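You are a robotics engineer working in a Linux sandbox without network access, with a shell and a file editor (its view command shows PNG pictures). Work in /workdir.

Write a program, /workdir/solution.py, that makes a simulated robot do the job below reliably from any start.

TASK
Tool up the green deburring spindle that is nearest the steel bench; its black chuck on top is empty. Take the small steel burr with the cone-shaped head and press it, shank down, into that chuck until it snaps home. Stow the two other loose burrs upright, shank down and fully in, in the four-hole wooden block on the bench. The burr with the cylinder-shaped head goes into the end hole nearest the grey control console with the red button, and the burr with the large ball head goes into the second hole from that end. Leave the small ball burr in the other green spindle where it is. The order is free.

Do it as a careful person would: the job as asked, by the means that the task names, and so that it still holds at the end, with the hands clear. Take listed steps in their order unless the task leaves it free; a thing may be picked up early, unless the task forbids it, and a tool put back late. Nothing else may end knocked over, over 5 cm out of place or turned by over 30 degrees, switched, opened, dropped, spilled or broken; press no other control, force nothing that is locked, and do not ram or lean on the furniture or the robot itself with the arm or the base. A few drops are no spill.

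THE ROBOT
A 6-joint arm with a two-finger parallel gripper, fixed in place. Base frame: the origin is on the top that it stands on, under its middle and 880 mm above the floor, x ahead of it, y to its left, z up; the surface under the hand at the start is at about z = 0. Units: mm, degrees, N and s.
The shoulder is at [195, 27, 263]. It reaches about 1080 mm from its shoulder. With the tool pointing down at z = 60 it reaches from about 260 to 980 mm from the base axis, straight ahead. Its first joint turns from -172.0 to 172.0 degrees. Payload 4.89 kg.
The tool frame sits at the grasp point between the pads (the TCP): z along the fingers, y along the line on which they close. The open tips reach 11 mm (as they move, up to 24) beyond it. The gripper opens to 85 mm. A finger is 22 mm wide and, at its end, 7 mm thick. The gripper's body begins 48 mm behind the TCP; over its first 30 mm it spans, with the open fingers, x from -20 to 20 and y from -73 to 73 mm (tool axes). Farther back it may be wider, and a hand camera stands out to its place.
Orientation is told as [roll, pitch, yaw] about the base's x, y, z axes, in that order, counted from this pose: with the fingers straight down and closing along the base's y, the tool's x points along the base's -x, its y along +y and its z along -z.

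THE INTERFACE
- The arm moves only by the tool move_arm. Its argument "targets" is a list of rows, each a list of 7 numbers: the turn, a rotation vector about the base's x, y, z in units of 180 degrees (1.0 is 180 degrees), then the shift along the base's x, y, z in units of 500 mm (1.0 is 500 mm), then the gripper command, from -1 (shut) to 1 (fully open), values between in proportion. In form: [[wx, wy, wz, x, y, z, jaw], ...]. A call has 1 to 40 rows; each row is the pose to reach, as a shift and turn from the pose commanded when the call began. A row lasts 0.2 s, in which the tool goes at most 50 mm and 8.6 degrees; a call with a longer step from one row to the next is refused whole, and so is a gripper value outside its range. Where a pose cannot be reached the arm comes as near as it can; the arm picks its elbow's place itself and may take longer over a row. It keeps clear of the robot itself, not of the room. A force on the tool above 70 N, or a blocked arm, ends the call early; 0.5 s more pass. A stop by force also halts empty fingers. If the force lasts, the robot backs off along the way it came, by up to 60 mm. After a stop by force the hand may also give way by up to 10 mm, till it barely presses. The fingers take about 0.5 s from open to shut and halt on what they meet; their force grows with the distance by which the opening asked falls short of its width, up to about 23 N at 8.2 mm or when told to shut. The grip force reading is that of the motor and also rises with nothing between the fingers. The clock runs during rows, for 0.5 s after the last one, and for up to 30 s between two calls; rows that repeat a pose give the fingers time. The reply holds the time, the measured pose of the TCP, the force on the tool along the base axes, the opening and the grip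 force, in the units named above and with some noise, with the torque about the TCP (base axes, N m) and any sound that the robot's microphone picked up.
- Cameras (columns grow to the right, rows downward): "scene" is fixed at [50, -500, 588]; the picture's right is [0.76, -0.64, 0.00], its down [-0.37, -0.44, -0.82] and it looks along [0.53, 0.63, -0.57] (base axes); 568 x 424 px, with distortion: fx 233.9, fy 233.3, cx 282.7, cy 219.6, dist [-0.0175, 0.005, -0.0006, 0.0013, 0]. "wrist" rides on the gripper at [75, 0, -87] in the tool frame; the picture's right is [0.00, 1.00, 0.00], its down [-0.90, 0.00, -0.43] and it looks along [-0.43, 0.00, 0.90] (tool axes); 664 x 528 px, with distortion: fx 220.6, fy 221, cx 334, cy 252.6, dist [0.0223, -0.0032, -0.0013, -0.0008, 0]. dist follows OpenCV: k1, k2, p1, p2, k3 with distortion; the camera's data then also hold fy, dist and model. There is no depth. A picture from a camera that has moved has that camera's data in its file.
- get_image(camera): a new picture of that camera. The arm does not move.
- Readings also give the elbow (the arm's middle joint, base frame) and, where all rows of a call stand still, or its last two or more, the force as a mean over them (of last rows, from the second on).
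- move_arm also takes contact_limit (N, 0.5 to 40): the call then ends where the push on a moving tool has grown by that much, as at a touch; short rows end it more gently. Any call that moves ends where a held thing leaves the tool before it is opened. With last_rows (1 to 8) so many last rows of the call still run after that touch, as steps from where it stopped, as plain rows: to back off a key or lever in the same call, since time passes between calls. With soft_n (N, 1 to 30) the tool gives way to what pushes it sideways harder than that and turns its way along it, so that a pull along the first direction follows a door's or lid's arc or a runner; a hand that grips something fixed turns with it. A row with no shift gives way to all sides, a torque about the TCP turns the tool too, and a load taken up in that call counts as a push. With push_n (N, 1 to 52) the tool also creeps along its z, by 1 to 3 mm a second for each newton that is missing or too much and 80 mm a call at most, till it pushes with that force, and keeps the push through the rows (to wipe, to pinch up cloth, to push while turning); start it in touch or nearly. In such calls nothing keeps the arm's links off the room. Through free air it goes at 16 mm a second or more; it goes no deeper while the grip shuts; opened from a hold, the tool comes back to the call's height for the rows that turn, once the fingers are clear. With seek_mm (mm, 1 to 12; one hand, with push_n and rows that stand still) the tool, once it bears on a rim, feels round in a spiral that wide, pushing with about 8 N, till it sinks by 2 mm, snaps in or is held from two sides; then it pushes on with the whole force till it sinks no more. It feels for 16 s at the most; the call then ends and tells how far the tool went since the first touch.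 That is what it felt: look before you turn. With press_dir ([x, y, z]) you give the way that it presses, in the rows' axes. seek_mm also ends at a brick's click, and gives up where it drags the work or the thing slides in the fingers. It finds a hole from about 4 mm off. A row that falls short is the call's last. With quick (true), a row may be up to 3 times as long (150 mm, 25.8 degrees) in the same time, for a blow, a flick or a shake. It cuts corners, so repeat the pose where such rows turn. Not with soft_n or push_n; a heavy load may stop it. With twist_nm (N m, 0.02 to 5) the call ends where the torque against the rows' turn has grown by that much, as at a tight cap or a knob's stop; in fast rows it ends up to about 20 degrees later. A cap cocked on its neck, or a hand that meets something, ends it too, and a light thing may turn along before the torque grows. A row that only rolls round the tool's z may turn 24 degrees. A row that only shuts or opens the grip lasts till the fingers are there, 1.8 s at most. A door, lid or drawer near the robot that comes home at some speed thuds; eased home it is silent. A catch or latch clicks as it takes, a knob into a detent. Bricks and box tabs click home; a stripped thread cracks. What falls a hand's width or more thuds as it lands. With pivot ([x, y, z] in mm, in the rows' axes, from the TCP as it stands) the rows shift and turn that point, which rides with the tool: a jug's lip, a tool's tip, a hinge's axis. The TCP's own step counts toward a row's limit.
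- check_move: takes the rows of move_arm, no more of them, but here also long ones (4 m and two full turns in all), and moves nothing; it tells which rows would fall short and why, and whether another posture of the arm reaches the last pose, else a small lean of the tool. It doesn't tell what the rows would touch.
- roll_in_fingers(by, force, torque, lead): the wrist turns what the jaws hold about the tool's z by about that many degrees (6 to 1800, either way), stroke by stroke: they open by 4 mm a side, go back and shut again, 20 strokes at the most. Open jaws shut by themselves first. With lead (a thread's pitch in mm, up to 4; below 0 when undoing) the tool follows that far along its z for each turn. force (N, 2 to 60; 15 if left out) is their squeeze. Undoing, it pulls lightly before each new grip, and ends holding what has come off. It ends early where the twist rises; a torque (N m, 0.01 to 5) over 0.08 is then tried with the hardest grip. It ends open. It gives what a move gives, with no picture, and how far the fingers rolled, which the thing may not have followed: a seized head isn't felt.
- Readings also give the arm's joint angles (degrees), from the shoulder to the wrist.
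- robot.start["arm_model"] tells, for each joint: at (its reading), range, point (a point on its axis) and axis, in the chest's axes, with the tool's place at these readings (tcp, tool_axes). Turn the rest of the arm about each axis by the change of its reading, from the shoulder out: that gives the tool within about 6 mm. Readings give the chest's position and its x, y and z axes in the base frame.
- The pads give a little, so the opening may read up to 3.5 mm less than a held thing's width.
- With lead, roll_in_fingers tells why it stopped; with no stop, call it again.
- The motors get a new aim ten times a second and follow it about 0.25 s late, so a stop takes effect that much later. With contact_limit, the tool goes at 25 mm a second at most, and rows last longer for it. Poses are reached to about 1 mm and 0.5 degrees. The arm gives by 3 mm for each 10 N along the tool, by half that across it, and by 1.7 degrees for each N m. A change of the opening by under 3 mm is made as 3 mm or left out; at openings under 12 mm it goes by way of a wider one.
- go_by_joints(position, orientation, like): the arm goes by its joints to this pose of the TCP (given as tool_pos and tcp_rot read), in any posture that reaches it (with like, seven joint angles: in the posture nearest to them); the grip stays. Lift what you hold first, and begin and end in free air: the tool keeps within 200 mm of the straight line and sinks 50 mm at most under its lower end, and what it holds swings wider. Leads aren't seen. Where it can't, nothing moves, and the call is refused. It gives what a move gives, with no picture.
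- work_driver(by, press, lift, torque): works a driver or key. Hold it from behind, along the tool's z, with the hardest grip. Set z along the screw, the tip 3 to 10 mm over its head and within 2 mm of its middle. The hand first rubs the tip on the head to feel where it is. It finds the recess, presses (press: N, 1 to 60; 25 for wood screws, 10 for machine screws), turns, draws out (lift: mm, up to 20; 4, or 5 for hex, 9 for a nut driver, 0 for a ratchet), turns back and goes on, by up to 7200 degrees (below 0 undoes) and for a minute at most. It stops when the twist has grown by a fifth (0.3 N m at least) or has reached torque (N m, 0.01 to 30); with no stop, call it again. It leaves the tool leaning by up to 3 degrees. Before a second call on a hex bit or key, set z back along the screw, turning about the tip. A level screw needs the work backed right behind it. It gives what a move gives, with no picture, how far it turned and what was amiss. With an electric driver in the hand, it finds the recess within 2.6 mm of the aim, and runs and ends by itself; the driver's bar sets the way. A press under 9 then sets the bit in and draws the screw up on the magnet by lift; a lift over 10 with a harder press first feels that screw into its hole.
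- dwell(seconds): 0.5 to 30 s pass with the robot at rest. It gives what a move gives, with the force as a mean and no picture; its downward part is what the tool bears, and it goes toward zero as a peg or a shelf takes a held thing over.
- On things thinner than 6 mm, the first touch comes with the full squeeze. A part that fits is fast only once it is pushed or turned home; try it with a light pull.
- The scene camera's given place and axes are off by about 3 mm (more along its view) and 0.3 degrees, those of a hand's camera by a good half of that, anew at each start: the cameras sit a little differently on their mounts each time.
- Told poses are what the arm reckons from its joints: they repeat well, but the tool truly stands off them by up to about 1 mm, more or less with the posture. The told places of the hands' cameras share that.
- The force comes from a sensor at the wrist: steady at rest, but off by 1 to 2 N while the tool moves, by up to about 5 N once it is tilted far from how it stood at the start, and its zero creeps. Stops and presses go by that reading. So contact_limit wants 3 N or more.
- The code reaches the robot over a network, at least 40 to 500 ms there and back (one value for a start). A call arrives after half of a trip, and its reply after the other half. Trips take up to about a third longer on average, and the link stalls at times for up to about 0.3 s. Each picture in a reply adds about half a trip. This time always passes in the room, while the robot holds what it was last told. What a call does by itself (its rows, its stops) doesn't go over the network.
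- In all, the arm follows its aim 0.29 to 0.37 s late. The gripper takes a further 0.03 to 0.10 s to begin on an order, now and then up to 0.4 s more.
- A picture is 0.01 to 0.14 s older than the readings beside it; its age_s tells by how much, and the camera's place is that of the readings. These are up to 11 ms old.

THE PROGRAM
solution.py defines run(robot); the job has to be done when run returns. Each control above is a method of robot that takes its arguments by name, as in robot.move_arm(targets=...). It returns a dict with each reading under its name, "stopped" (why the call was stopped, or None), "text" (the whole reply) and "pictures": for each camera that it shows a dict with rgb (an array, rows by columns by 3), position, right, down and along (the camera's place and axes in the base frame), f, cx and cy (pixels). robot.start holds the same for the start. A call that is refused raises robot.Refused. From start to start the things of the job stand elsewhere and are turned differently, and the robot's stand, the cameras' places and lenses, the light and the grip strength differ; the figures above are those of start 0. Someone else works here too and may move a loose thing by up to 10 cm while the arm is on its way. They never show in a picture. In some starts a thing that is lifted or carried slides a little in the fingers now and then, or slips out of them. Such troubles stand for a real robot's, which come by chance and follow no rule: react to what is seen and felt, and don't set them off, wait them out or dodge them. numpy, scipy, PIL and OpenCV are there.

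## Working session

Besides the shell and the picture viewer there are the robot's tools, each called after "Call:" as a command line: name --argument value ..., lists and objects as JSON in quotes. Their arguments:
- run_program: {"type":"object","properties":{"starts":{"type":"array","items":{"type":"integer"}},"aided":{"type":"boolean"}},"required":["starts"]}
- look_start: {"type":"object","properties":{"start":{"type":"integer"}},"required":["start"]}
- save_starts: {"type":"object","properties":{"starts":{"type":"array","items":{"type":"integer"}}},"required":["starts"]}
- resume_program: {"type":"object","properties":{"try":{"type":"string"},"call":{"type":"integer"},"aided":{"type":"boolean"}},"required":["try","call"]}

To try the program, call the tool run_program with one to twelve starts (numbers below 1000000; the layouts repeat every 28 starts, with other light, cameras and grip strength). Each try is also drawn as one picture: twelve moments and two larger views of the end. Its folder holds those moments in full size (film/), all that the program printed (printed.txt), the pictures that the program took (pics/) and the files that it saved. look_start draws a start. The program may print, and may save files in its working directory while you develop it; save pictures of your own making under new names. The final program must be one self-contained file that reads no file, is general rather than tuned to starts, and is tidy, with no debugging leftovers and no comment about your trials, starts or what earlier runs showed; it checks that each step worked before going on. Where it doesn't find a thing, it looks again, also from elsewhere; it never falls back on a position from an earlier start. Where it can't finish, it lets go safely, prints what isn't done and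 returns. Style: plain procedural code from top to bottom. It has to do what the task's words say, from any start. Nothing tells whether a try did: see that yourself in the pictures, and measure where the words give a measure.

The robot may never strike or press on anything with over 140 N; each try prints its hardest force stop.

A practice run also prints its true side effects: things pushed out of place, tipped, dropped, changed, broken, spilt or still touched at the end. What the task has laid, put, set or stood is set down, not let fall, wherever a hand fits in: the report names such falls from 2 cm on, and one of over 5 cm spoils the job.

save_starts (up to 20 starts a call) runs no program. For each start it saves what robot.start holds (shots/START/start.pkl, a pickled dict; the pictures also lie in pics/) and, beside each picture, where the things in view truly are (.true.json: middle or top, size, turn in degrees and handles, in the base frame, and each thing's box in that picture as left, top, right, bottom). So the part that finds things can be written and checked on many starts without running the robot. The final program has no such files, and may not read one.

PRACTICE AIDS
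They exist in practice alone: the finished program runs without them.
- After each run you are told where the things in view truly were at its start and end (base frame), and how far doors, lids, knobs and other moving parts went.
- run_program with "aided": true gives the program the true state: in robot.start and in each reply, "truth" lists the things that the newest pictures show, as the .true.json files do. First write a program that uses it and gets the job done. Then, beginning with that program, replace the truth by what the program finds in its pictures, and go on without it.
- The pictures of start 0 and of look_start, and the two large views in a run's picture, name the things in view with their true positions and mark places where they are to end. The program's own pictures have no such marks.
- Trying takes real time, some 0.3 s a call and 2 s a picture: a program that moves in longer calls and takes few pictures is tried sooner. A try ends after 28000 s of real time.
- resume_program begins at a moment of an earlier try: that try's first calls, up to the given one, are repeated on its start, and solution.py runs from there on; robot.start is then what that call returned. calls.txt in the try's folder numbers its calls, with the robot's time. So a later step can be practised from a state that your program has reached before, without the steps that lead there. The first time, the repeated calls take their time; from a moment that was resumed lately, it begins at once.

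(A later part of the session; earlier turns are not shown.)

Call:
resume_program --try "012_start0" --call 37 --aided true

```text
start 0: the program ran to its end; ended at 583 s after 256 calls; force stops 0; side effects: burr cone is still touched; picture: runs/021_start0/film.png
truly, at the start (base frame, mm): near spindle chuck middle [428.0, -44.0, 273.0], turned to 0.0 degrees (shut 0.0, open 360.0); cylinder burr middle [189.0, -300.0, 4.0], turned -90.0 degrees; fourth burr hole top [270.0, -369.0, 8.0], turned -90.0 degrees; large ball burr middle [178.0, -267.0, 23.0], turned 109.0 degrees; third burr hole top [270.0, -333.0, 8.0], turned -90.0 degrees; near spindle switch middle [219.0, -465.0, 110.0], turned to 0.0 degrees (shut 0.0, open 80.0); far spindle switch middle [219.0, -540.0, 110.0], turned to 0.0 degrees (shut 0.0, open 80.0); near brush switch middle [219.0, -615.0, 110.0], turned to 0.0 degrees (shut 0.0, open 80.0); console emergency stop button middle [300.0, -750.0, 250.0], slid to 0.0 (shut 0.0, open 6.0); cone burr middle [270.0, -261.0, 33.0], turned -90.0 degrees; far brush switch middle [219.0, -690.0, 110.0], turned to 0.0 degrees (shut 0.0, open 80.0); near spindle nose middle [428.0, -44.0, 204.0], turned to 0.0 degrees (shut -4.0, open 4.0)
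truly, at the end (base frame, mm): near spindle chuck middle [428.0, -44.0, 273.0], turned to 28.7 degrees (shut 0.0, open 360.0); cylinder burr middle [189.0, -300.0, 4.0], turned -90.0 degrees; fourth burr hole top [270.0, -369.0, 8.0], turned -90.0 degrees; large ball burr middle [178.0, -267.0, 23.0], turned 109.0 degrees; third burr hole top [270.0, -333.0, 8.0], turned -90.0 degrees; cone burr middle [427.0, -44.0, 313.0], turned -77.0 degrees; near spindle nose middle [428.0, -44.0, 204.0], turned to -0.0 degrees (shut -4.0, open 4.0); far spindle chuck middle [780.0, -35.0, 267.0], turned to 0.0 degrees (shut 0.0, open 360.0); far spindle nose middle [780.0, -35.0, 201.0], turned to 0.0 degrees (shut -4.0, open 4.0)
truly, parts that move: near spindle chuck turns from 0 (shut) to 360 (open) degrees: 0 at the start, -0.2 to 37.3 on the way, 28.7 at the end; near spindle switch turns from 0 (shut) to 80 (open) degrees: 0 at the start, 0 to 0 on the way, 0 at the end; far spindle switch turns from 0 (shut) to 80 (open) degrees: 0 at the start, 0 to 0 on the way, 0 at the end; near brush switch turns from 0 (shut) to 80 (open) degrees: 0 at the start, 0 to 0 on the way, 0 at the end; console emergency stop button slides from 0 (shut) to 6 (open) mm: 0 at the start, 0 to 0 on the way, 0 at the end; far brush switch turns from 0 (shut) to 80 (open) degrees: 0 at the start, 0 to 0 on the way, 0 at the end; near spindle nose turns from -4 (shut) to 4 (open) degrees: 0 at the start, -0.2 to 0.5 on the way, -0 at the end; far spindle chuck turns from 0 (shut) to 360 (open) degrees: 0 at the start, 0 to 0 on the way, 0 at the end
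{'lean': 26, 'back': 0.7, 'fore': 0.3}
-1 sw [ 0. -1.]  land [-0.   0.1 -0.8] -> 0.2 [-0.8 -0.7 -0.1]
 1 sw [-3. -0.]  land [-0.8  0.4 -1.1] -> 0.6 [0.8 0.1 3.8]
-1 sw [ 1. -1.]  land [ 0.  -0.2 -0.4] -> 5.3 [ 0.1 -0.7  0.3]
 1 sw [-0. -1.]  land [-0.6 -0.  -0.6] -> 6.0 [-0.3 -0.4  1.2]
-1 sw [ 2. -1.]  land [-0.3  0.2  0.7] -> 0.8 [ 0.  -0.6  2.7]
-1 sw [  0. -12.]  land [-0.2  1.   0.8] -> 0.0 [-0.5 -0.4  2.2]
 1 sw [ -3. -12.]  land [-0.3 -1.   3.2] -> -1.4 [ 0.4 -0.6  0.8]
{'lean': 20, 'back': 0.6, 'fore': 0, 'push': 3}
 1 sw [ -2. -13.]  land [ 0.1 -0.2  1.3] -> 0.1 [0.3 0.  3.5]
 1 sw [ -1. -13.]  land [-0.3  0.8  1.2] -> 0.1 [-0.6  0.2  3.2]
 1 sw [ -1. -13.]  land [-0.8 -0.1 -0.8] -> 5.7 [0.5 0.4 1.2]
-1 sw [  2. -13.]  land [0.  0.3 0.2] -> -0.1 [ 0.1 -0.4  3.2]
-1 sw [  1. -13.]  land [-1.   0.3  0.1] -> 0.1 [-0.9 -0.2  3.1]
-1 sw [  0. -14.]  land [-0.6  0.9  0.9] -> -0.1 [0.7 0.4 3.1]
-1 sw [  0. -13.]  land [-0.8 -1.2  0.5] -> -0.0 [ 0.8 -0.1  3. ]
{'lean': 32, 'back': 0.9, 'fore': 0.3, 'push': 2}
 1 sw [ -1. -13.]  land [-1.1  0.  -0.4] -> 5.7 [0.8 0.4 0.3]
-1 sw [  2. -13.]  land [-0.9  0.8  0.5] -> -0.3 [ 0.8 -0.4  0.1]
 1 sw [ -1. -13.]  land [-1.1 -0.4 -0.6] -> 0.6 [0.7 0.9 2.8]
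-1 sw [  5. -13.]  land [-0.6  0.1 -0.3] -> 0.4 [-0.5 -1.1  0.5]
-1 sw [  2. -13.]  land [-1.8 -0.2  0.5] -> -0.1 [ 0.2 -0.6  0.1]
 1 sw [ -2. -13.]  land [-1.4  1.1  1.3] -> -0.0 [ 1.  -0.4  3.3]
-1 sw [  4. -13.]  land [-1.2 -0.7  1.8] -> -0.5 [ 0.  -0.7  2.5]
```

```bash
cd /workdir; ls -la . src dev; wc -l src/*.py; cat src/a_head.py src/b_pic.py
```

```text
.:
total 120
drwxr-xr-x  9 agent agent  4096 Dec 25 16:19 .
drwxr-xr-x 22 root  root   4096 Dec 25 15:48 ..
drwxr-xr-x  2 agent agent  4096 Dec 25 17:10 __pycache__
-rw-r--r--  1 agent agent   241 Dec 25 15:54 crop.py
drwxr-xr-x  2 agent agent  4096 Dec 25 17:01 dev
-rw-r--r--  1 agent agent   142 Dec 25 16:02 last.sh
-rw-r--r--  1 agent agent   671 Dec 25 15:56 mont.py
drwxr-xr-x  2 agent agent  4096 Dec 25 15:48 pics
drwxr-xr-x 28 agent agent  4096 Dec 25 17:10 runs
drwxr-xr-x 42 agent agent  4096 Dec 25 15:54 shots
-rw-r--r--  1 agent agent 68572 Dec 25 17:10 solution.py
drwxr-xr-x  2 agent agent  4096 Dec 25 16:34 src
drwxr-xr-x  3 agent agent  4096 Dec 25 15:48 start0
-rw-r--r--  1 agent agent   847 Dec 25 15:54 tab.py

dev:
total 100
drwxr-xr-x 2 agent agent 4096 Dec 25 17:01 .
drwxr-xr-x 9 agent agent 4096 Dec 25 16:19 ..
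-rw-r--r-- 1 agent agent 1991 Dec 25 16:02 base.py
-rw-r--r-- 1 agent agent 1722 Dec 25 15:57 cam.py
-rw-r--r-- 1 agent agent 3394 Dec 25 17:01 dbg.py
-rw-r--r-- 1 agent agent  744 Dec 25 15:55 e1.py
-rw-r--r-- 1 agent agent  598 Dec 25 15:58 e2.py
-rw-r--r-- 1 agent agent  926 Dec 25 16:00 e3.py
-rw-r--r-- 1 agent agent  932 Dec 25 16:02 e4.py
-rw-r--r-- 1 agent agent 1147 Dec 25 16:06 e5.py
-rw-r--r-- 1 agent agent  898 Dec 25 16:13 e6.py
-rw-r--r-- 1 agent agent 3486 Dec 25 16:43 job012.pkl
-rw-r--r-- 1 agent agent 4751 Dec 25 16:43 job012.py
-rw-r--r-- 1 agent agent  704 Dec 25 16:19 m1.py
-rw-r--r-- 1 agent agent 1127 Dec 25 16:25 m2.py
-rw-r--r-- 1 agent agent 1312 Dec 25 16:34 m3.py
-rw-r--r-- 1 agent agent 1106 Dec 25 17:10 m4.py
-rw-r--r-- 1 agent agent  996 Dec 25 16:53 m5.py
-rwxr-xr-x 1 agent agent   91 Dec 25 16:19 mk.sh
-rw-r--r-- 1 agent agent 2114 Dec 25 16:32 off.py
-rw-r--r-- 1 agent agent  311 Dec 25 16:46 res.py
-rw-r--r-- 1 agent agent 1115 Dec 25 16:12 t1.py
-rw-r--r-- 1 agent agent  884 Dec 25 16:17 t2.py
-rw-r--r-- 1 agent agent  505 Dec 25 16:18 t3.py

src:
total 88
drwxr-xr-x 2 agent agent  4096 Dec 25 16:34 .
drwxr-xr-x 9 agent agent  4096 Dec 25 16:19 ..
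-rw-r--r-- 1 agent agent  3657 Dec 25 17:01 a_head.py
-rw-r--r-- 1 agent agent  4285 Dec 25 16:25 b_pic.py
-rw-r--r-- 1 agent agent  5974 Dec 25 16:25 c_fit.py
-rw-r--r-- 1 agent agent  9480 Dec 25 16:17 d_room.py
-rw-r--r-- 1 agent agent  4492 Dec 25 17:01 e_move.py
-rw-r--r-- 1 agent agent 11951 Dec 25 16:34 f_find.py
-rw-r--r-- 1 agent agent  8711 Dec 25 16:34 g_burr.py
-rw-r--r-- 1 agent agent  5236 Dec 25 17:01 h_pick.py
-rw-r--r-- 1 agent agent  5224 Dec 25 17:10 i_place.py
  111 src/a_head.py
   98 src/b_pic.py
  119 src/c_fit.py
  193 src/d_room.py
  112 src/e_move.py
  236 src/f_find.py
  190 src/g_burr.py
  125 src/h_pick.py
  122 src/i_place.py
 1306 total
"""Press the cone burr into the near spindle and stow the two other burrs in the block.

Lengths are in mm, angles in degrees and forces in N. Places are in the robot's base frame
unless they are called "tool" or "cell" places. A burr is told by its tip (the end of its
shank) and its axis (from the tip to the head).
"""
from types import SimpleNamespace as Record

import cv2
import numpy as np
from scipy.optimize import least_squares
from scipy.spatial.transform import Rotation

UP = np.array([0.0, 0.0, 1.0])
FINGERS_DOWN = np.diag([-1.0, 1.0, -1.0])
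CAMERA_IN_TOOL = np.array([75.0, 0.0, -87.7])

# The shank and the head of each burr as rows of (distance from the tip, radius).
BALL_ARC = np.radians(np.arange(30, 181, 15))
SHAPES = {
    "cone": (np.array([[0, 3], [32, 3.0]]),
             np.array([[32, 3.6], [34, 5.6], [40, 4.2], [46, 2.1], [50, 0.1]])),
    "cylinder": (np.array([[0, 3], [32, 3.0]]), np.array([[32, 4.2], [33, 5], [48, 5.0]])),
    "ball": (np.array([[0, 3], [34, 3.0]]),
             np.c_[39 - 5.9 * np.cos(BALL_ARC), 0.05 + 5.8 * np.sin(BALL_ARC)]),
}
LENGTH = {"cone": 50.0, "cylinder": 48.0, "ball": 45.0}
GRIP_AT = {"cone": 34.0, "cylinder": 40.0, "ball": 39.0}
HEAD_RADIUS = {"cone": 5.5, "cylinder": 5.0, "ball": 5.7}

# The block, whose middle on the bench is the origin of the cell frame.
# The cell's y runs along the block, away from the console; holes count from the console.
BLOCK_TOP = 28.0
HOLE_DEPTH = 20.0
HOLE_RADIUS = 3.5
HOLE_Y = (-54.0, -18.0, 18.0, 54.0)
GOAL_HOLE = {"cylinder": 0, "ball": 1}
CHUCK_TOP = 281.6
CHUCK_DEPTH = 17.2
BORE_RADIUS = 3.0
OPEN = 24.0
ARM_GIVE = 0.35
# Cell places of the camera, with its yaw, from which the bench is searched for a burr.
STATIONS = ((-130, 10, 300, 180), (-210, -150, 260, 0), (-110, 0, 300, -90), (-40, 30, 300, 90),
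            (-20, 20, 250, -30), (-260, -20, 230, 180), (-150, -30, 200, 0), (-220, -320, 250, 0),
            (40, 110, 220, -90), (-20, 120, 350, 120), (-280, -120, 300, -140))


class Stuck(Exception):
    """A step that cannot be carried out."""


class Lost(Stuck):
    """The burr has left the fingers."""


# ---------------------------------------------------------------- geometry

def unit(v):
    return np.asarray(v, float) / (np.linalg.norm(v, axis=-1, keepdims=True) + 1e-12)


def norm(v):
    return float(np.linalg.norm(v))


def turn(degrees):
    return Rotation.from_rotvec(degrees, degrees=True).as_matrix()


def turn_between(a, b):
    across = np.cross(a, b)
    return turn(unit(across) * np.degrees(np.arctan2(norm(across), a @ b)))


def angle_between(a, b):
    return float(np.degrees(np.arccos(np.clip(unit(a) @ unit(b), -1, 1))))


def heading(degrees):
    return np.array([np.cos(np.radians(degrees)), np.sin(np.radians(degrees)), 0.0])


def bearing(v):
    return float(np.degrees(np.arctan2(v[1], v[0])))


def wrap(degrees):
    return (degrees + 180) % 360 - 180


def attitude(yaw, lean=0.0):
    """Tool axes for a yaw; a positive lean lowers the camera's side of the hand."""
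    return turn([0, 0, yaw]) @ turn([0, -lean, 0]) @ FINGERS_DOWN


def box_corners(low, high):
    return np.array([[x, y, z] for x in (low[0], high[0]) for y in (low[1], high[1])
                     for z in (low[2], high[2])], float)


def box_distance(points, low, high):
    out = np.maximum(np.asarray(low) - points, points - np.asarray(high))
    return np.linalg.norm(np.maximum(out, 0), axis=-1) + np.minimum(out.max(-1), 0)


def segment_distance(points, a, b):
    share = np.clip((points - a) @ (b - a) / ((b - a) @ (b - a)), 0, 1)
    return np.linalg.norm(points - a - share[..., None] * (b - a), axis=-1)


# ---------------------------------------------------------------- pictures

def finger_reach(width):
    """How far the fingertips lie beyond the TCP at this opening."""
    return 23.8 - 13.0 * ((width - 12) / 73.0) ** 2


def make_view(picture, pos=None, rot=None, width=None):
    """A picture with its camera; for the wrist camera also the hand's pose and opening."""
    rgb = np.asarray(picture["rgb"])
    view = Record(rgb=rgb, grey=cv2.GaussianBlur(rgb.astype(np.float32).mean(2), (0, 0), 0.5),
                  origin=np.array(picture["position"], float),
                  axes=np.array([picture["right"], picture["down"], picture["along"]], float),
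                  focal=np.array([picture["f"], picture.get("fy", picture["f"])], float),
                  centre=np.array([picture["cx"], picture["cy"]], float),
                  dist=np.array(picture.get("dist", np.zeros(5)), float),
                  pos=pos, rot=rot, free=np.ones(rgb.shape[:2], np.uint8))
    view.told = view.origin, view.axes
    view.width = width
    if pos is not None:
        mask_hand(view)
    return view


def mount_camera(view, offset):
    """Correct a wrist view by the camera's offset on its mount: a shift and a turn."""
    origin, axes = view.told
    view.origin, view.axes = origin + offset[:3] @ axes, turn(offset[3:]) @ axes


def mask_hand(view):
    """Mark where the picture is not hidden by the hand itself."""
    half, reach = view.width / 2, finger_reach(view.width)
    view.free[:] = 1
    view.free[380:] = 0
    for side in (-1, 1):
        pad = box_corners((-11, side * half, reach - 38), (11, side * (half + 7), reach))
        back = box_corners((-11, side * (half + 6), reach - 45), (11, side * (half + 15), reach - 3))
        link = np.vstack([box_corners((-19, side * (half + 1), reach - 60),
                                      (19, side * (half + 30), reach - 42)),
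                          box_corners((-19, side * 10, -62), (19, side * 72, -55))])
        for part in (pad, back, link):
            hull = cv2.convexHull(project(view, view.pos + part @ view.rot.T).astype(np.float32))
            cv2.fillConvexPoly(view.free, np.round(hull * 8).astype(np.int32), 0, shift=3)
    view.free = cv2.erode(view.free, np.ones((3, 3), np.uint8))


def project(view, points):
    local = (np.asarray(points, float) - view.origin) @ view.axes.T
    depth = np.maximum(local[..., 2], 1e-3)
    x, y = np.clip(local[..., 0] / depth, -2.2, 2.2), np.clip(local[..., 1] / depth, -2.2, 2.2)
    k1, k2, p1, p2, k3 = view.dist
    r = x * x + y * y
    gain = 1 + r * (k1 + r * (k2 + r * k3))
    bent = np.stack([x * gain + 2 * p1 * x * y + p2 * (r + 2 * x * x),
                     y * gain + 2 * p2 * x * y + p1 * (r + 2 * y * y)], -1)
    return bent * view.focal + view.centre


def rays(view, pixels):
    matrix = np.array([[view.focal[0], 0, view.centre[0]], [0, view.focal[1], view.centre[1]],
                       [0, 0, 1]])
    flat = cv2.undistortPoints(np.array(pixels, float).reshape(-1, 1, 2), matrix, view.dist)[:, 0]
    return unit(np.c_[flat, np.ones(len(flat))] @ view.axes)


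def on_level(view, pixels, z):
    """Where the rays through these pixels meet the level z."""
    way = rays(view, pixels)
    return view.origin + way * ((z - view.origin[2]) / np.minimum(way[:, 2], -1e-3))[:, None]


def pixels_per_mm(view, point):
    return view.focal[0] / max((point - view.origin) @ view.axes[2], 1.0)


def sample(image, pixels, how=cv2.INTER_LINEAR):
    spots = np.asarray(pixels, np.float32)
    rows = spots.reshape(-1, spots.shape[-2], 2)
    return cv2.remap(image, rows, None, how).reshape(spots.shape[:-1] + image.shape[2:])


def in_sight(view, pixels):
    return sample(view.free, pixels, cv2.INTER_NEAREST) > 0


def blobs(mask, least):
    """The pixels (column, row) of each patch of a mask, the largest patch first."""
    count, labels, stats, _ = cv2.connectedComponentsWithStats(mask.astype(np.uint8))
    found = []
    for index in sorted(range(1, count), key=lambda i: -stats[i, 4]):
        left, top, wide, high, area = stats[index]
        if area >= least:
            patch = labels[top:top + high, left:left + wide] == index
            found.append(np.argwhere(patch)[:, ::-1] + [left, top])
    return found
```

```bash
cd /workdir; cat src/c_fit.py src/d_room.py src/e_move.py
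```

```text
# ---------------------------------------------------------------- fitting a burr's outline

def burr_outline(view, kind, tip, axis, floor=None):
    """Points on the burr's outline in a view, with their outward normals in the picture.

    Points below the level floor (inside a hole) and points behind the hand are left out.
    """
    side = unit(np.cross(axis, view.origin - tip))
    around = np.linspace(0, 2 * np.pi, 24, endpoint=False)[:, None]
    ring = np.cos(around) * side + np.sin(around) * np.cross(side, axis)
    loops = []
    for part in SHAPES[kind]:
        solid = (tip + part[:, 0, None, None] * axis + part[:, 1, None, None] * ring).reshape(-1, 3)
        flat = project(view, solid)
        order = cv2.convexHull(flat.astype(np.float32), returnPoints=False)[:, 0]
        order = np.r_[order, order[0]]
        edge = np.diff(flat[order], axis=0)
        loops.append((solid[order], flat[order], unit(edge[:, ::-1] * [1, -1]),
                      np.r_[0, np.cumsum(np.linalg.norm(edge, axis=1))]))
    points, normals = [], []
    for (solid, _, outward, run), (_, other, other_outward, _) in zip(loops, loops[::-1]):
        marks = np.linspace(0, run[-1], int(np.clip(run[-1] / 1.2, 12, 90)), endpoint=False)
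        spots = np.stack([np.interp(marks, run, solid[:, i]) for i in range(3)], 1)
        flat = project(view, spots)
        keep = (flat @ other_outward.T - (other[:-1] * other_outward).sum(1)).max(1) > 0.8
        keep &= in_sight(view, flat)
        if floor is not None:
            keep &= spots[:, 2] > floor
        points.append(spots[keep])
        normals.append(outward[np.clip(np.searchsorted(run, marks, "right") - 1,
                                       0, len(outward) - 1)][keep])
    return np.vstack(points), np.vstack(normals)


def edge_strength(view, pixels, normals):
    """The relative rise of brightness across these pixels, along the normals."""
    inner = sample(view.grey, pixels - 0.8 * normals)
    outer = sample(view.grey, pixels + 0.8 * normals)
    return (outer - inner) / (outer + inner + 30), outer - inner


def find_edges(view, pixels, normals, reach):
    """For each pixel, how far along its normal the best dark-to-light edge lies, and its worth."""
    steps = np.arange(-reach - 0.5, reach + 0.6, 0.25)
    strength, rise = edge_strength(view, pixels[:, None] + steps[:, None] * normals[:, None],
                                   normals[:, None])
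    peak = np.zeros_like(rise, bool)
    peak[:, 2:-2] = (rise[:, 2:-2] >= rise[:, 1:-3]) & (rise[:, 2:-2] > rise[:, 3:-1])
    merit = np.where(peak, np.tanh(strength / 0.15), 0) * np.exp(-0.5 * (steps / reach) ** 2)
    best = np.clip(merit.argmax(1), 2, len(steps) - 3)
    rows = np.arange(len(pixels))
    before, here, after = (rise[rows, best + i] for i in (-2, 0, 2))
    fine = np.clip(0.25 * (after - before) / np.maximum(2 * here - before - after, 1e-3), -0.2, 0.2)
    worth = np.clip((strength[rows, best] - 0.02) / 0.06, 0, 1) * (merit.max(1) > 0)
    return steps[best] + fine, worth


def carry_points(points, old, new):
    """Points of a burr as they lie once the burr has gone from one (tip, axis) to another."""
    along = (points - old[0]) @ old[1]
    return points + (new[0] - old[0]) + along[:, None] * (new[1] - old[1])


def fit_burr(views, kind, pose_of, spread, start=None, floor=None, reaches=(3, 2, 1.5, 1, 1)):
    """Fit a burr to the edges in the views.

    pose_of maps numbers, which are expected to be zero within spread, to a tip and an axis.
    Gives the burr with its support: the share of its outline that lies on an edge.
    """
    spread = np.r_[spread, 0.25]
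    numbers = np.zeros(len(spread))
    if start is not None:
        numbers[:-1] = start
    supports = np.zeros(len(views))
    for stage, reach in enumerate((*reaches, 1.0)):
        pose = pose_of(numbers[:-1])
        nudged = [pose_of(numbers[:-1] + 0.05 * step) for step in np.eye(len(spread) - 1)]
        slopes, gaps, worths = [], [], []
        for index, view in enumerate(views):
            points, normals = burr_outline(view, kind, *pose, floor)
            if len(points) < 12:
                continue
            pixels = project(view, points)
            gap, worth = find_edges(view, pixels + numbers[-1] * normals, normals, reach)
            if stage == len(reaches):
                supports[index] = np.mean(worth * np.exp(-0.5 * (gap / 0.55) ** 2))
                continue
            moves = [((project(view, carry_points(points, pose, other)) - pixels) * normals).sum(1)
                     for other in nudged]
            slopes.append(np.c_[np.array(moves).T / 0.05, np.ones(len(points))])
            gaps.append(gap)
            worths.append(worth)
        if not gaps:
            break
        slope, gap, worth = np.vstack(slopes), np.concatenate(gaps), np.concatenate(worths)
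        change = np.zeros(len(spread))
        for scale in (reach, reach / 2, reach / 3):
            weight = 2 * worth / (1 + ((gap - slope @ change) / scale) ** 2) ** 2
            change = np.linalg.solve((slope.T * weight) @ slope + np.diag(spread ** -2),
                                     (slope.T * weight) @ gap - numbers / spread ** 2)
        numbers += change
    tip, axis = pose_of(numbers[:-1])
    return Record(kind=kind, tip=tip, axis=axis, floor=floor, numbers=numbers[:-1],
                  support=float(np.sort(supports)[-3:].mean()) if views else 0.0, supports=supports)


def free_pose(kind, tip, axis, frame):
    """A pose_of for fit_burr: shifts of the head along a frame's axes, then two swivels."""
    head = tip + GRIP_AT[kind] * axis
    first = unit(frame[:, 1] - (frame[:, 1] @ axis) * axis)
    second = np.cross(first, axis)

    def pose_of(numbers):
        way = unit(axis + np.tan(np.radians(numbers[3])) * first
                   + np.tan(np.radians(numbers[4])) * second)
        return head + frame @ numbers[:3] - GRIP_AT[kind] * way, way
    return pose_of


# ---------------------------------------------------------------- the arm and the room

def measure_arm(model, chest):
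    """The arm's link lengths from its model."""
    points, across = np.array(model["point"], float), np.array(model["axis"][1], float)
    links = np.diff(np.vstack([points, model["tcp"]]), axis=0)
    flat = np.linalg.norm(links - np.outer(links @ across, across), axis=1)
    wrist = np.array(model["tool_axes"][2], float)
    return Record(root=points[0] + chest, upper=flat[2], fore=flat[3],
                  shoulder_out=(points[1] - points[0]) @ across,
                  fore_out=(points[4] - points[0]) @ across,
                  wrist_out=(points[5] - points[0]) @ across,
                  wrist=norm(links[5] - (links[5] @ wrist) * wrist),
                  tool=(links[5] + links[6]) @ wrist)


def wrist_frame(arm, pos, along):
    """The wrist's middle, the axis of the arm's bending joints and that of the fifth joint."""
    middle = pos - arm.tool * along
    out = middle - arm.root
    swing = np.degrees(np.arcsin(min(arm.wrist_out / max(norm(out[:2]), 1.0), 1.0)))
    across = heading(bearing(out) - swing + 90)
    return middle, across, unit(np.cross(across, along))


def wrist_roll(arm, pos, rot):
    """The angle of the last joint in this pose."""
    fifth = wrist_frame(arm, pos, rot[:, 2])[2]
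    return float(np.degrees(np.arctan2(np.cross(fifth, rot[:, 0]) @ rot[:, 2], fifth @ rot[:, 0])))


def arm_balls(arm, pos, rot):
    """Balls (middles, radii) that cover the wrist and the arm, and the room left in the joints."""
    along = rot[:, 2]
    middle, across, fifth = wrist_frame(arm, pos, along)
    second = middle + arm.wrist * fifth
    first = second - (arm.wrist_out - arm.fore_out) * across
    hub = arm.root + arm.fore_out * across
    span = min(norm(first - hub), arm.upper + arm.fore - 1)
    way = unit(first - hub)
    run = (span ** 2 + arm.upper ** 2 - arm.fore ** 2) / (2 * span)
    elbow = hub + run * way + np.sqrt(max(arm.upper ** 2 - run ** 2, 0)) * np.cross(way, across)
    out = (arm.shoulder_out - arm.fore_out) * across
    links = [(pos - 135 * along, middle - 15 * along, 40, 7), (middle, second + 15 * fifth, 42, 6),
             (second, first - 15 * across, 42, 7), (first, elbow, 46, 12),
             (elbow + out, hub + out, 62, 12)]
    middles = np.vstack([np.linspace(a, b, count) for a, b, _, count in links])
    radii = np.concatenate([np.full(count, radius) for _, _, radius, count in links])
    room = min(norm((middle - arm.root)[:2]) - 190, (span - 190) / 2,
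               (arm.upper + arm.fore - 40 - norm(first - hub)) / 2,
               66 - abs(angle_between(across, along) - 90), 170 - abs(wrist_roll(arm, pos, rot)) + 6)
    return middles, radii, room, (hub + out, elbow + out)


def hand_boxes(width):
    """The hand as boxes in the tool frame; the first four are the fingers' ends."""
    half, reach = width / 2, finger_reach(width)
    right = [((-11, half, reach - 38), (11, half + 7, reach)),
             ((-11, half + 7, reach - 38), (11, half + 14, reach - 3)),
             ((-17, half, reach - 70), (17, half + 23, reach - 36))]
    for share in np.linspace(0, 1, 5):
        y = half + 25 + share * (40 - 0.38 * width)
        z = reach - 46 - share * 38
        right.append(((-17, 0, z - 16), (17, y, z)))
    boxes = []
    for low, high in right:
        boxes += [(low, high), ((low[0], -high[1], low[2]), (high[0], -low[1], high[2]))]
    boxes += [((-20, -52, -100), (20, 52, -48)), ((-36, -22, -135), (36, 22, -97)),
              ((-58, -22, -126), (-36, 22, -77)), ((60, -17, -120), (101, 17, -82)),
              ((36, -9, -131), (75, 9, -103))]
    return np.array(boxes, float)


def hand_shape(job, width):
    """The hand's boxes, points on their edges, and which of those lie on the fingers' ends."""
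    width = round(width)
    if width not in job.hands:
        boxes, points, ends = hand_boxes(width), [], []
        for index, (low, high) in enumerate(boxes):
            counts = np.ceil((high - low) / 12).astype(int) + 1
            grid = np.indices(counts).reshape(3, -1).T
            grid = grid[((grid == 0) | (grid == counts - 1)).sum(1) >= 2]
            points.append(low + grid / (counts - 1) * (high - low))
            ends.append(np.full(len(grid), index < 4))
        job.hands[width] = boxes, np.vstack(points), np.concatenate(ends)
    return job.hands[width]


def to_cell(job, points):
    return (points - job.origin) @ job.frame


def from_cell(job, points):
    return job.origin + np.asarray(points, float) @ job.frame.T


def hole_mouth(job, index):
    return from_cell(job, [0, HOLE_Y[index], BLOCK_TOP])


def burr_balls(burr):
    """Balls (middles, radii) that cover a burr."""
    along = np.arange(3, LENGTH[burr.kind] - 3, 3.0)
    radii = np.where(along > 31, HEAD_RADIUS[burr.kind] + 0.5, 3.0)
    return burr.tip + along[:, None] * burr.axis, radii


def furniture_gap(job, points):
    """How far each point is from the furniture and the robot's foot, less the berth they get."""
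    local = to_cell(job, points)
    gap = np.minimum(box_distance(points, (-260, -200, -10), (150, 200, 32)) - 3,
                     segment_distance(points, job.arm.root * [1, 1, 0], job.arm.root) - 85)
    for low, high, berth in job.furniture.values():
        gap = np.minimum(gap, box_distance(local, low, high) - berth)
    return gap


def clearance(job, pos, rot, width, ignore=None, carried=None):
    """The least room to spare around the hand, the arm and a carried burr in this pose."""
    boxes, points, ends = hand_shape(job, width)
    points = pos + points @ rot.T
    middles, radii, room, upper_arm = arm_balls(job.arm, pos, rot)
    gaps = [room, furniture_gap(job, points).min(), points[~ends, 2].min() - 3,
            (furniture_gap(job, middles[:7]) - radii[:7]).min() - 2,
            (furniture_gap(job, middles[7:32]) - radii[7:32]).min() - 10,
            (middles[:, 2] - radii).min() - 20,
            segment_distance(points[::5], *upper_arm).min() - 80,
            (segment_distance(middles[:13], *upper_arm) - radii[:13]).min() - 70]
    others = [burr_balls(burr) for kind, burr in job.burrs.items() if kind != ignore]
    for spots, sizes in others:
        local = (spots - pos) @ rot
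        gaps.append((box_distance(local[:, None], boxes[:, 0], boxes[:, 1]).min(1) - sizes).min() - 1.5)
        gaps.append((np.linalg.norm(middles - spots[-1], axis=1) - radii).min() - 15)
    if carried is not None:
        spots, sizes = burr_balls(carried)
        spots = pos + spots @ rot.T
        gaps += [(furniture_gap(job, spots) - sizes).min() - 3, (spots[:, 2] - sizes).min() - 3]
        gaps += [np.linalg.norm(spots[:, None] - other, axis=2).min() - 16 for other, _ in others]
    return float(min(gaps))


def between(job, start, end, share):
    """A pose on the way between two; the last joint turns evenly, so it stays in its range."""
    pos = start[0] + share * (end[0] - start[0])
    swing = Rotation.from_matrix(turn_between(start[1][:, 2], end[1][:, 2])).as_rotvec(degrees=True)
    along = turn(share * swing) @ start[1][:, 2]
    rolls = [wrist_roll(job.arm, *pose) for pose in (start, end)]
    x = turn(along * (rolls[0] + share * (rolls[1] - rolls[0]))) @ wrist_frame(job.arm, pos, along)[2]
    return pos, np.column_stack([x, np.cross(along, x), along])


def way_length(job, start, end, stride, twist):
    """How many steps of this stride and twist lead from one pose to the other."""
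    roll = wrap(bearing(wrist_frame(job.arm, end[0], end[1][:, 2])[1])
                - bearing(wrist_frame(job.arm, start[0], start[1][:, 2])[1]))
    roll -= wrist_roll(job.arm, *end) - wrist_roll(job.arm, *start)
    swing = angle_between(start[1][:, 2], end[1][:, 2])
    return max(norm(end[0] - start[0]) / stride, (abs(roll) + swing) / twist)


def way_clearance(job, poses, width, enough=-np.inf, **options):
    """The least clearance on the way through these poses; it gives up below enough."""
    least = np.inf
    for start, end in zip(poses, poses[1:]):
        count = int(way_length(job, start, end, 10, 5)) + 1
        for share in np.linspace(1, 0, count, endpoint=False):
            least = min(least, clearance(job, *between(job, start, end, share), width, **options))
            if least < enough:
                return least
    return least


def plan_route(job, goal, width):
    """The lowest of a few routes to the goal that keeps clear of everything."""
    start = job.pos, job.rot
    options = dict(carried=job.held)
    routes = [[start, goal]]
    for level in (70, 110, 160, 230, 300, 350, 400):
        raised = [(np.r_[pos[:2], max(pos[2], level)], rot) for pos, rot in (start, goal)]
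        routes.append([start, *raised, goal])
        for place in ((-40, 50), (-90, 20), (30, 90)):
            spot = from_cell(job, [*place, level])
            routes.append([start, raised[0], (spot, start[1]), (spot, goal[1]), raised[1], goal])
            upright = turn_between(goal[1][:, 2], -UP) @ goal[1]
            routes.append([start, raised[0], (spot, upright), raised[1], goal])
    ends = min(clearance(job, *pose, width, **options) for pose in (start, goal))
    for wanted in (min(ends - 0.5, 10), min(ends - 2, 4), min(ends - 3, 0)):
        for route in routes:
            if way_clearance(job, route, width, wanted, **options) >= wanted:
                return route[1:]
    raise Stuck("no clear way for the arm")


# ---------------------------------------------------------------- moving and looking

def take_readings(job, reply):
    job.pos = np.array(reply["tool_pos"], float)
    job.rot = Rotation.from_euler("xyz", reply["tcp_rot"], degrees=True).as_matrix() @ FINGERS_DOWN
    job.width = float(reply["gripper_width"])
    job.force = np.array(reply["wrist_force"], float)
    job.text = reply["text"]
    job.stopped = reply["stopped"]


def rows_for(job, poses):
    """Rows of move_arm for these poses, counted from the pose last commanded."""
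    return [[*(Rotation.from_matrix(rot @ job.aim[1].T).as_rotvec() / np.pi).tolist(),
             *((pos - job.aim[0]) / 500).tolist(), job.opening / 42.5 - 1] for pos, rot in poses]


def send(job, poses, **options):
    """Run through poses, one to a row. Tells whether the arm was stopped on the way."""
    while poses:
        count = 1
        while (count < min(len(poses), 40)
               and Rotation.from_matrix(poses[count][1] @ job.aim[1].T).magnitude() < 2.8):
            count += 1
        take_readings(job, job.robot.move_arm(targets=rows_for(job, poses[:count]), **options))
        job.aim = (job.pos, job.rot) if job.stopped else poses[count - 1]
        if job.held and (job.width < 2.5 or "left" in (job.stopped or "")):
            kind, job.held = job.held.kind, None
            raise Lost(f"the {kind} burr slipped out of the fingers")
        if job.stopped:
            return True
        poses = poses[count:]
    return False


def glide(job, route, stride=30.0):
    """Go through the route's poses in free air, starting and ending each leg gently."""
    poses, start = [], job.aim
    for end in route:
        length = way_length(job, start, end, stride, 5)
        if length > 0.003:
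            count = int(np.ceil(1.4 * length)) + (length > 0.2)
            steps = np.linspace(0, 1, count + 1)[1:]
            poses += [between(job, start, end, share)
                      for share in steps - 0.35 * np.sin(2 * np.pi * steps) / (2 * np.pi)]
            start = end
    if send(job, poses + [route[-1]]):
        raise Stuck(f"the arm was stopped: {job.stopped}")
    if norm(job.pos - job.aim[0]) > 1.2:
        job.aim = job.pos, job.rot


def travel(job, pos, rot):
    """Go to a pose by a clear route."""
    glide(job, plan_route(job, (pos, rot), job.width), 22.0 if job.held else 32.0)


def land(job, pos, rot, point, within=0.4):
    """Bring a point of the tool to its place; the joints stick, so each try starts from aside."""
    goal = pos + rot @ point
    for attempt in range(4):
        aside = [(pos + 3 * heading(100 * attempt) + 2 * UP, rot)] * bool(attempt)
        glide(job, aside + [(pos, rot)], 10.0)
        miss = goal - job.pos - job.rot @ point
        if norm(miss[:2]) < within:
            return
        pos = job.aim[0] + 0.5 * miss


def feel(job, shift, limit=3.0, stride=1.5):
    """Shift the tool until it touches something. Tells whether it did."""
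    (pos, rot), way = job.aim, unit(shift)
    shares = np.linspace(0, 1, int(np.ceil(norm(shift) / stride)) + 1)[1:]
    touched = send(job, [(pos + shift * share, rot) for share in shares], contact_limit=limit)
    if touched:
        job.aim = pos + ((job.pos - pos) @ way) * way, rot
    return touched


def bear_down(job, poses, push, zero):
    """Run through poses while pushing straight down; zero is the force read in free air."""
    send(job, poses, push_n=float(max(push + zero, 1.0)), press_dir=[0, 0, -1])
    give = ARM_GIVE * max(job.force[2] - zero, 0)
    job.aim = np.r_[job.aim[0][:2], job.pos[2] - give], job.aim[1]


def set_jaws(job, opening):
    if opening != job.opening:
        job.opening = float(opening)
        send(job, [job.aim] * 4)


def look(job):
    """A wrist picture from where the arm stands."""
    view = make_view(job.robot.get_image(camera="wrist")["pictures"]["wrist"],
                     job.pos, job.rot, job.width)
    mount_camera(view, job.mount)
    return view


def look_from(job, place, yaw):
    """A picture with the camera at this place, or a little higher, and near this yaw."""
    for rise in (0, 30, 70, 120, 200):
        for swing in (0, 15, -15, 30, -30, 50, -50, 75, -75, 110, -110):
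            rot = attitude(yaw + swing)
            pos = place + rise * UP - rot @ CAMERA_IN_TOOL
            if clearance(job, pos, rot, job.width, carried=job.held) > 10:
                travel(job, pos, rot)
                return [look(job)]
    return []
```

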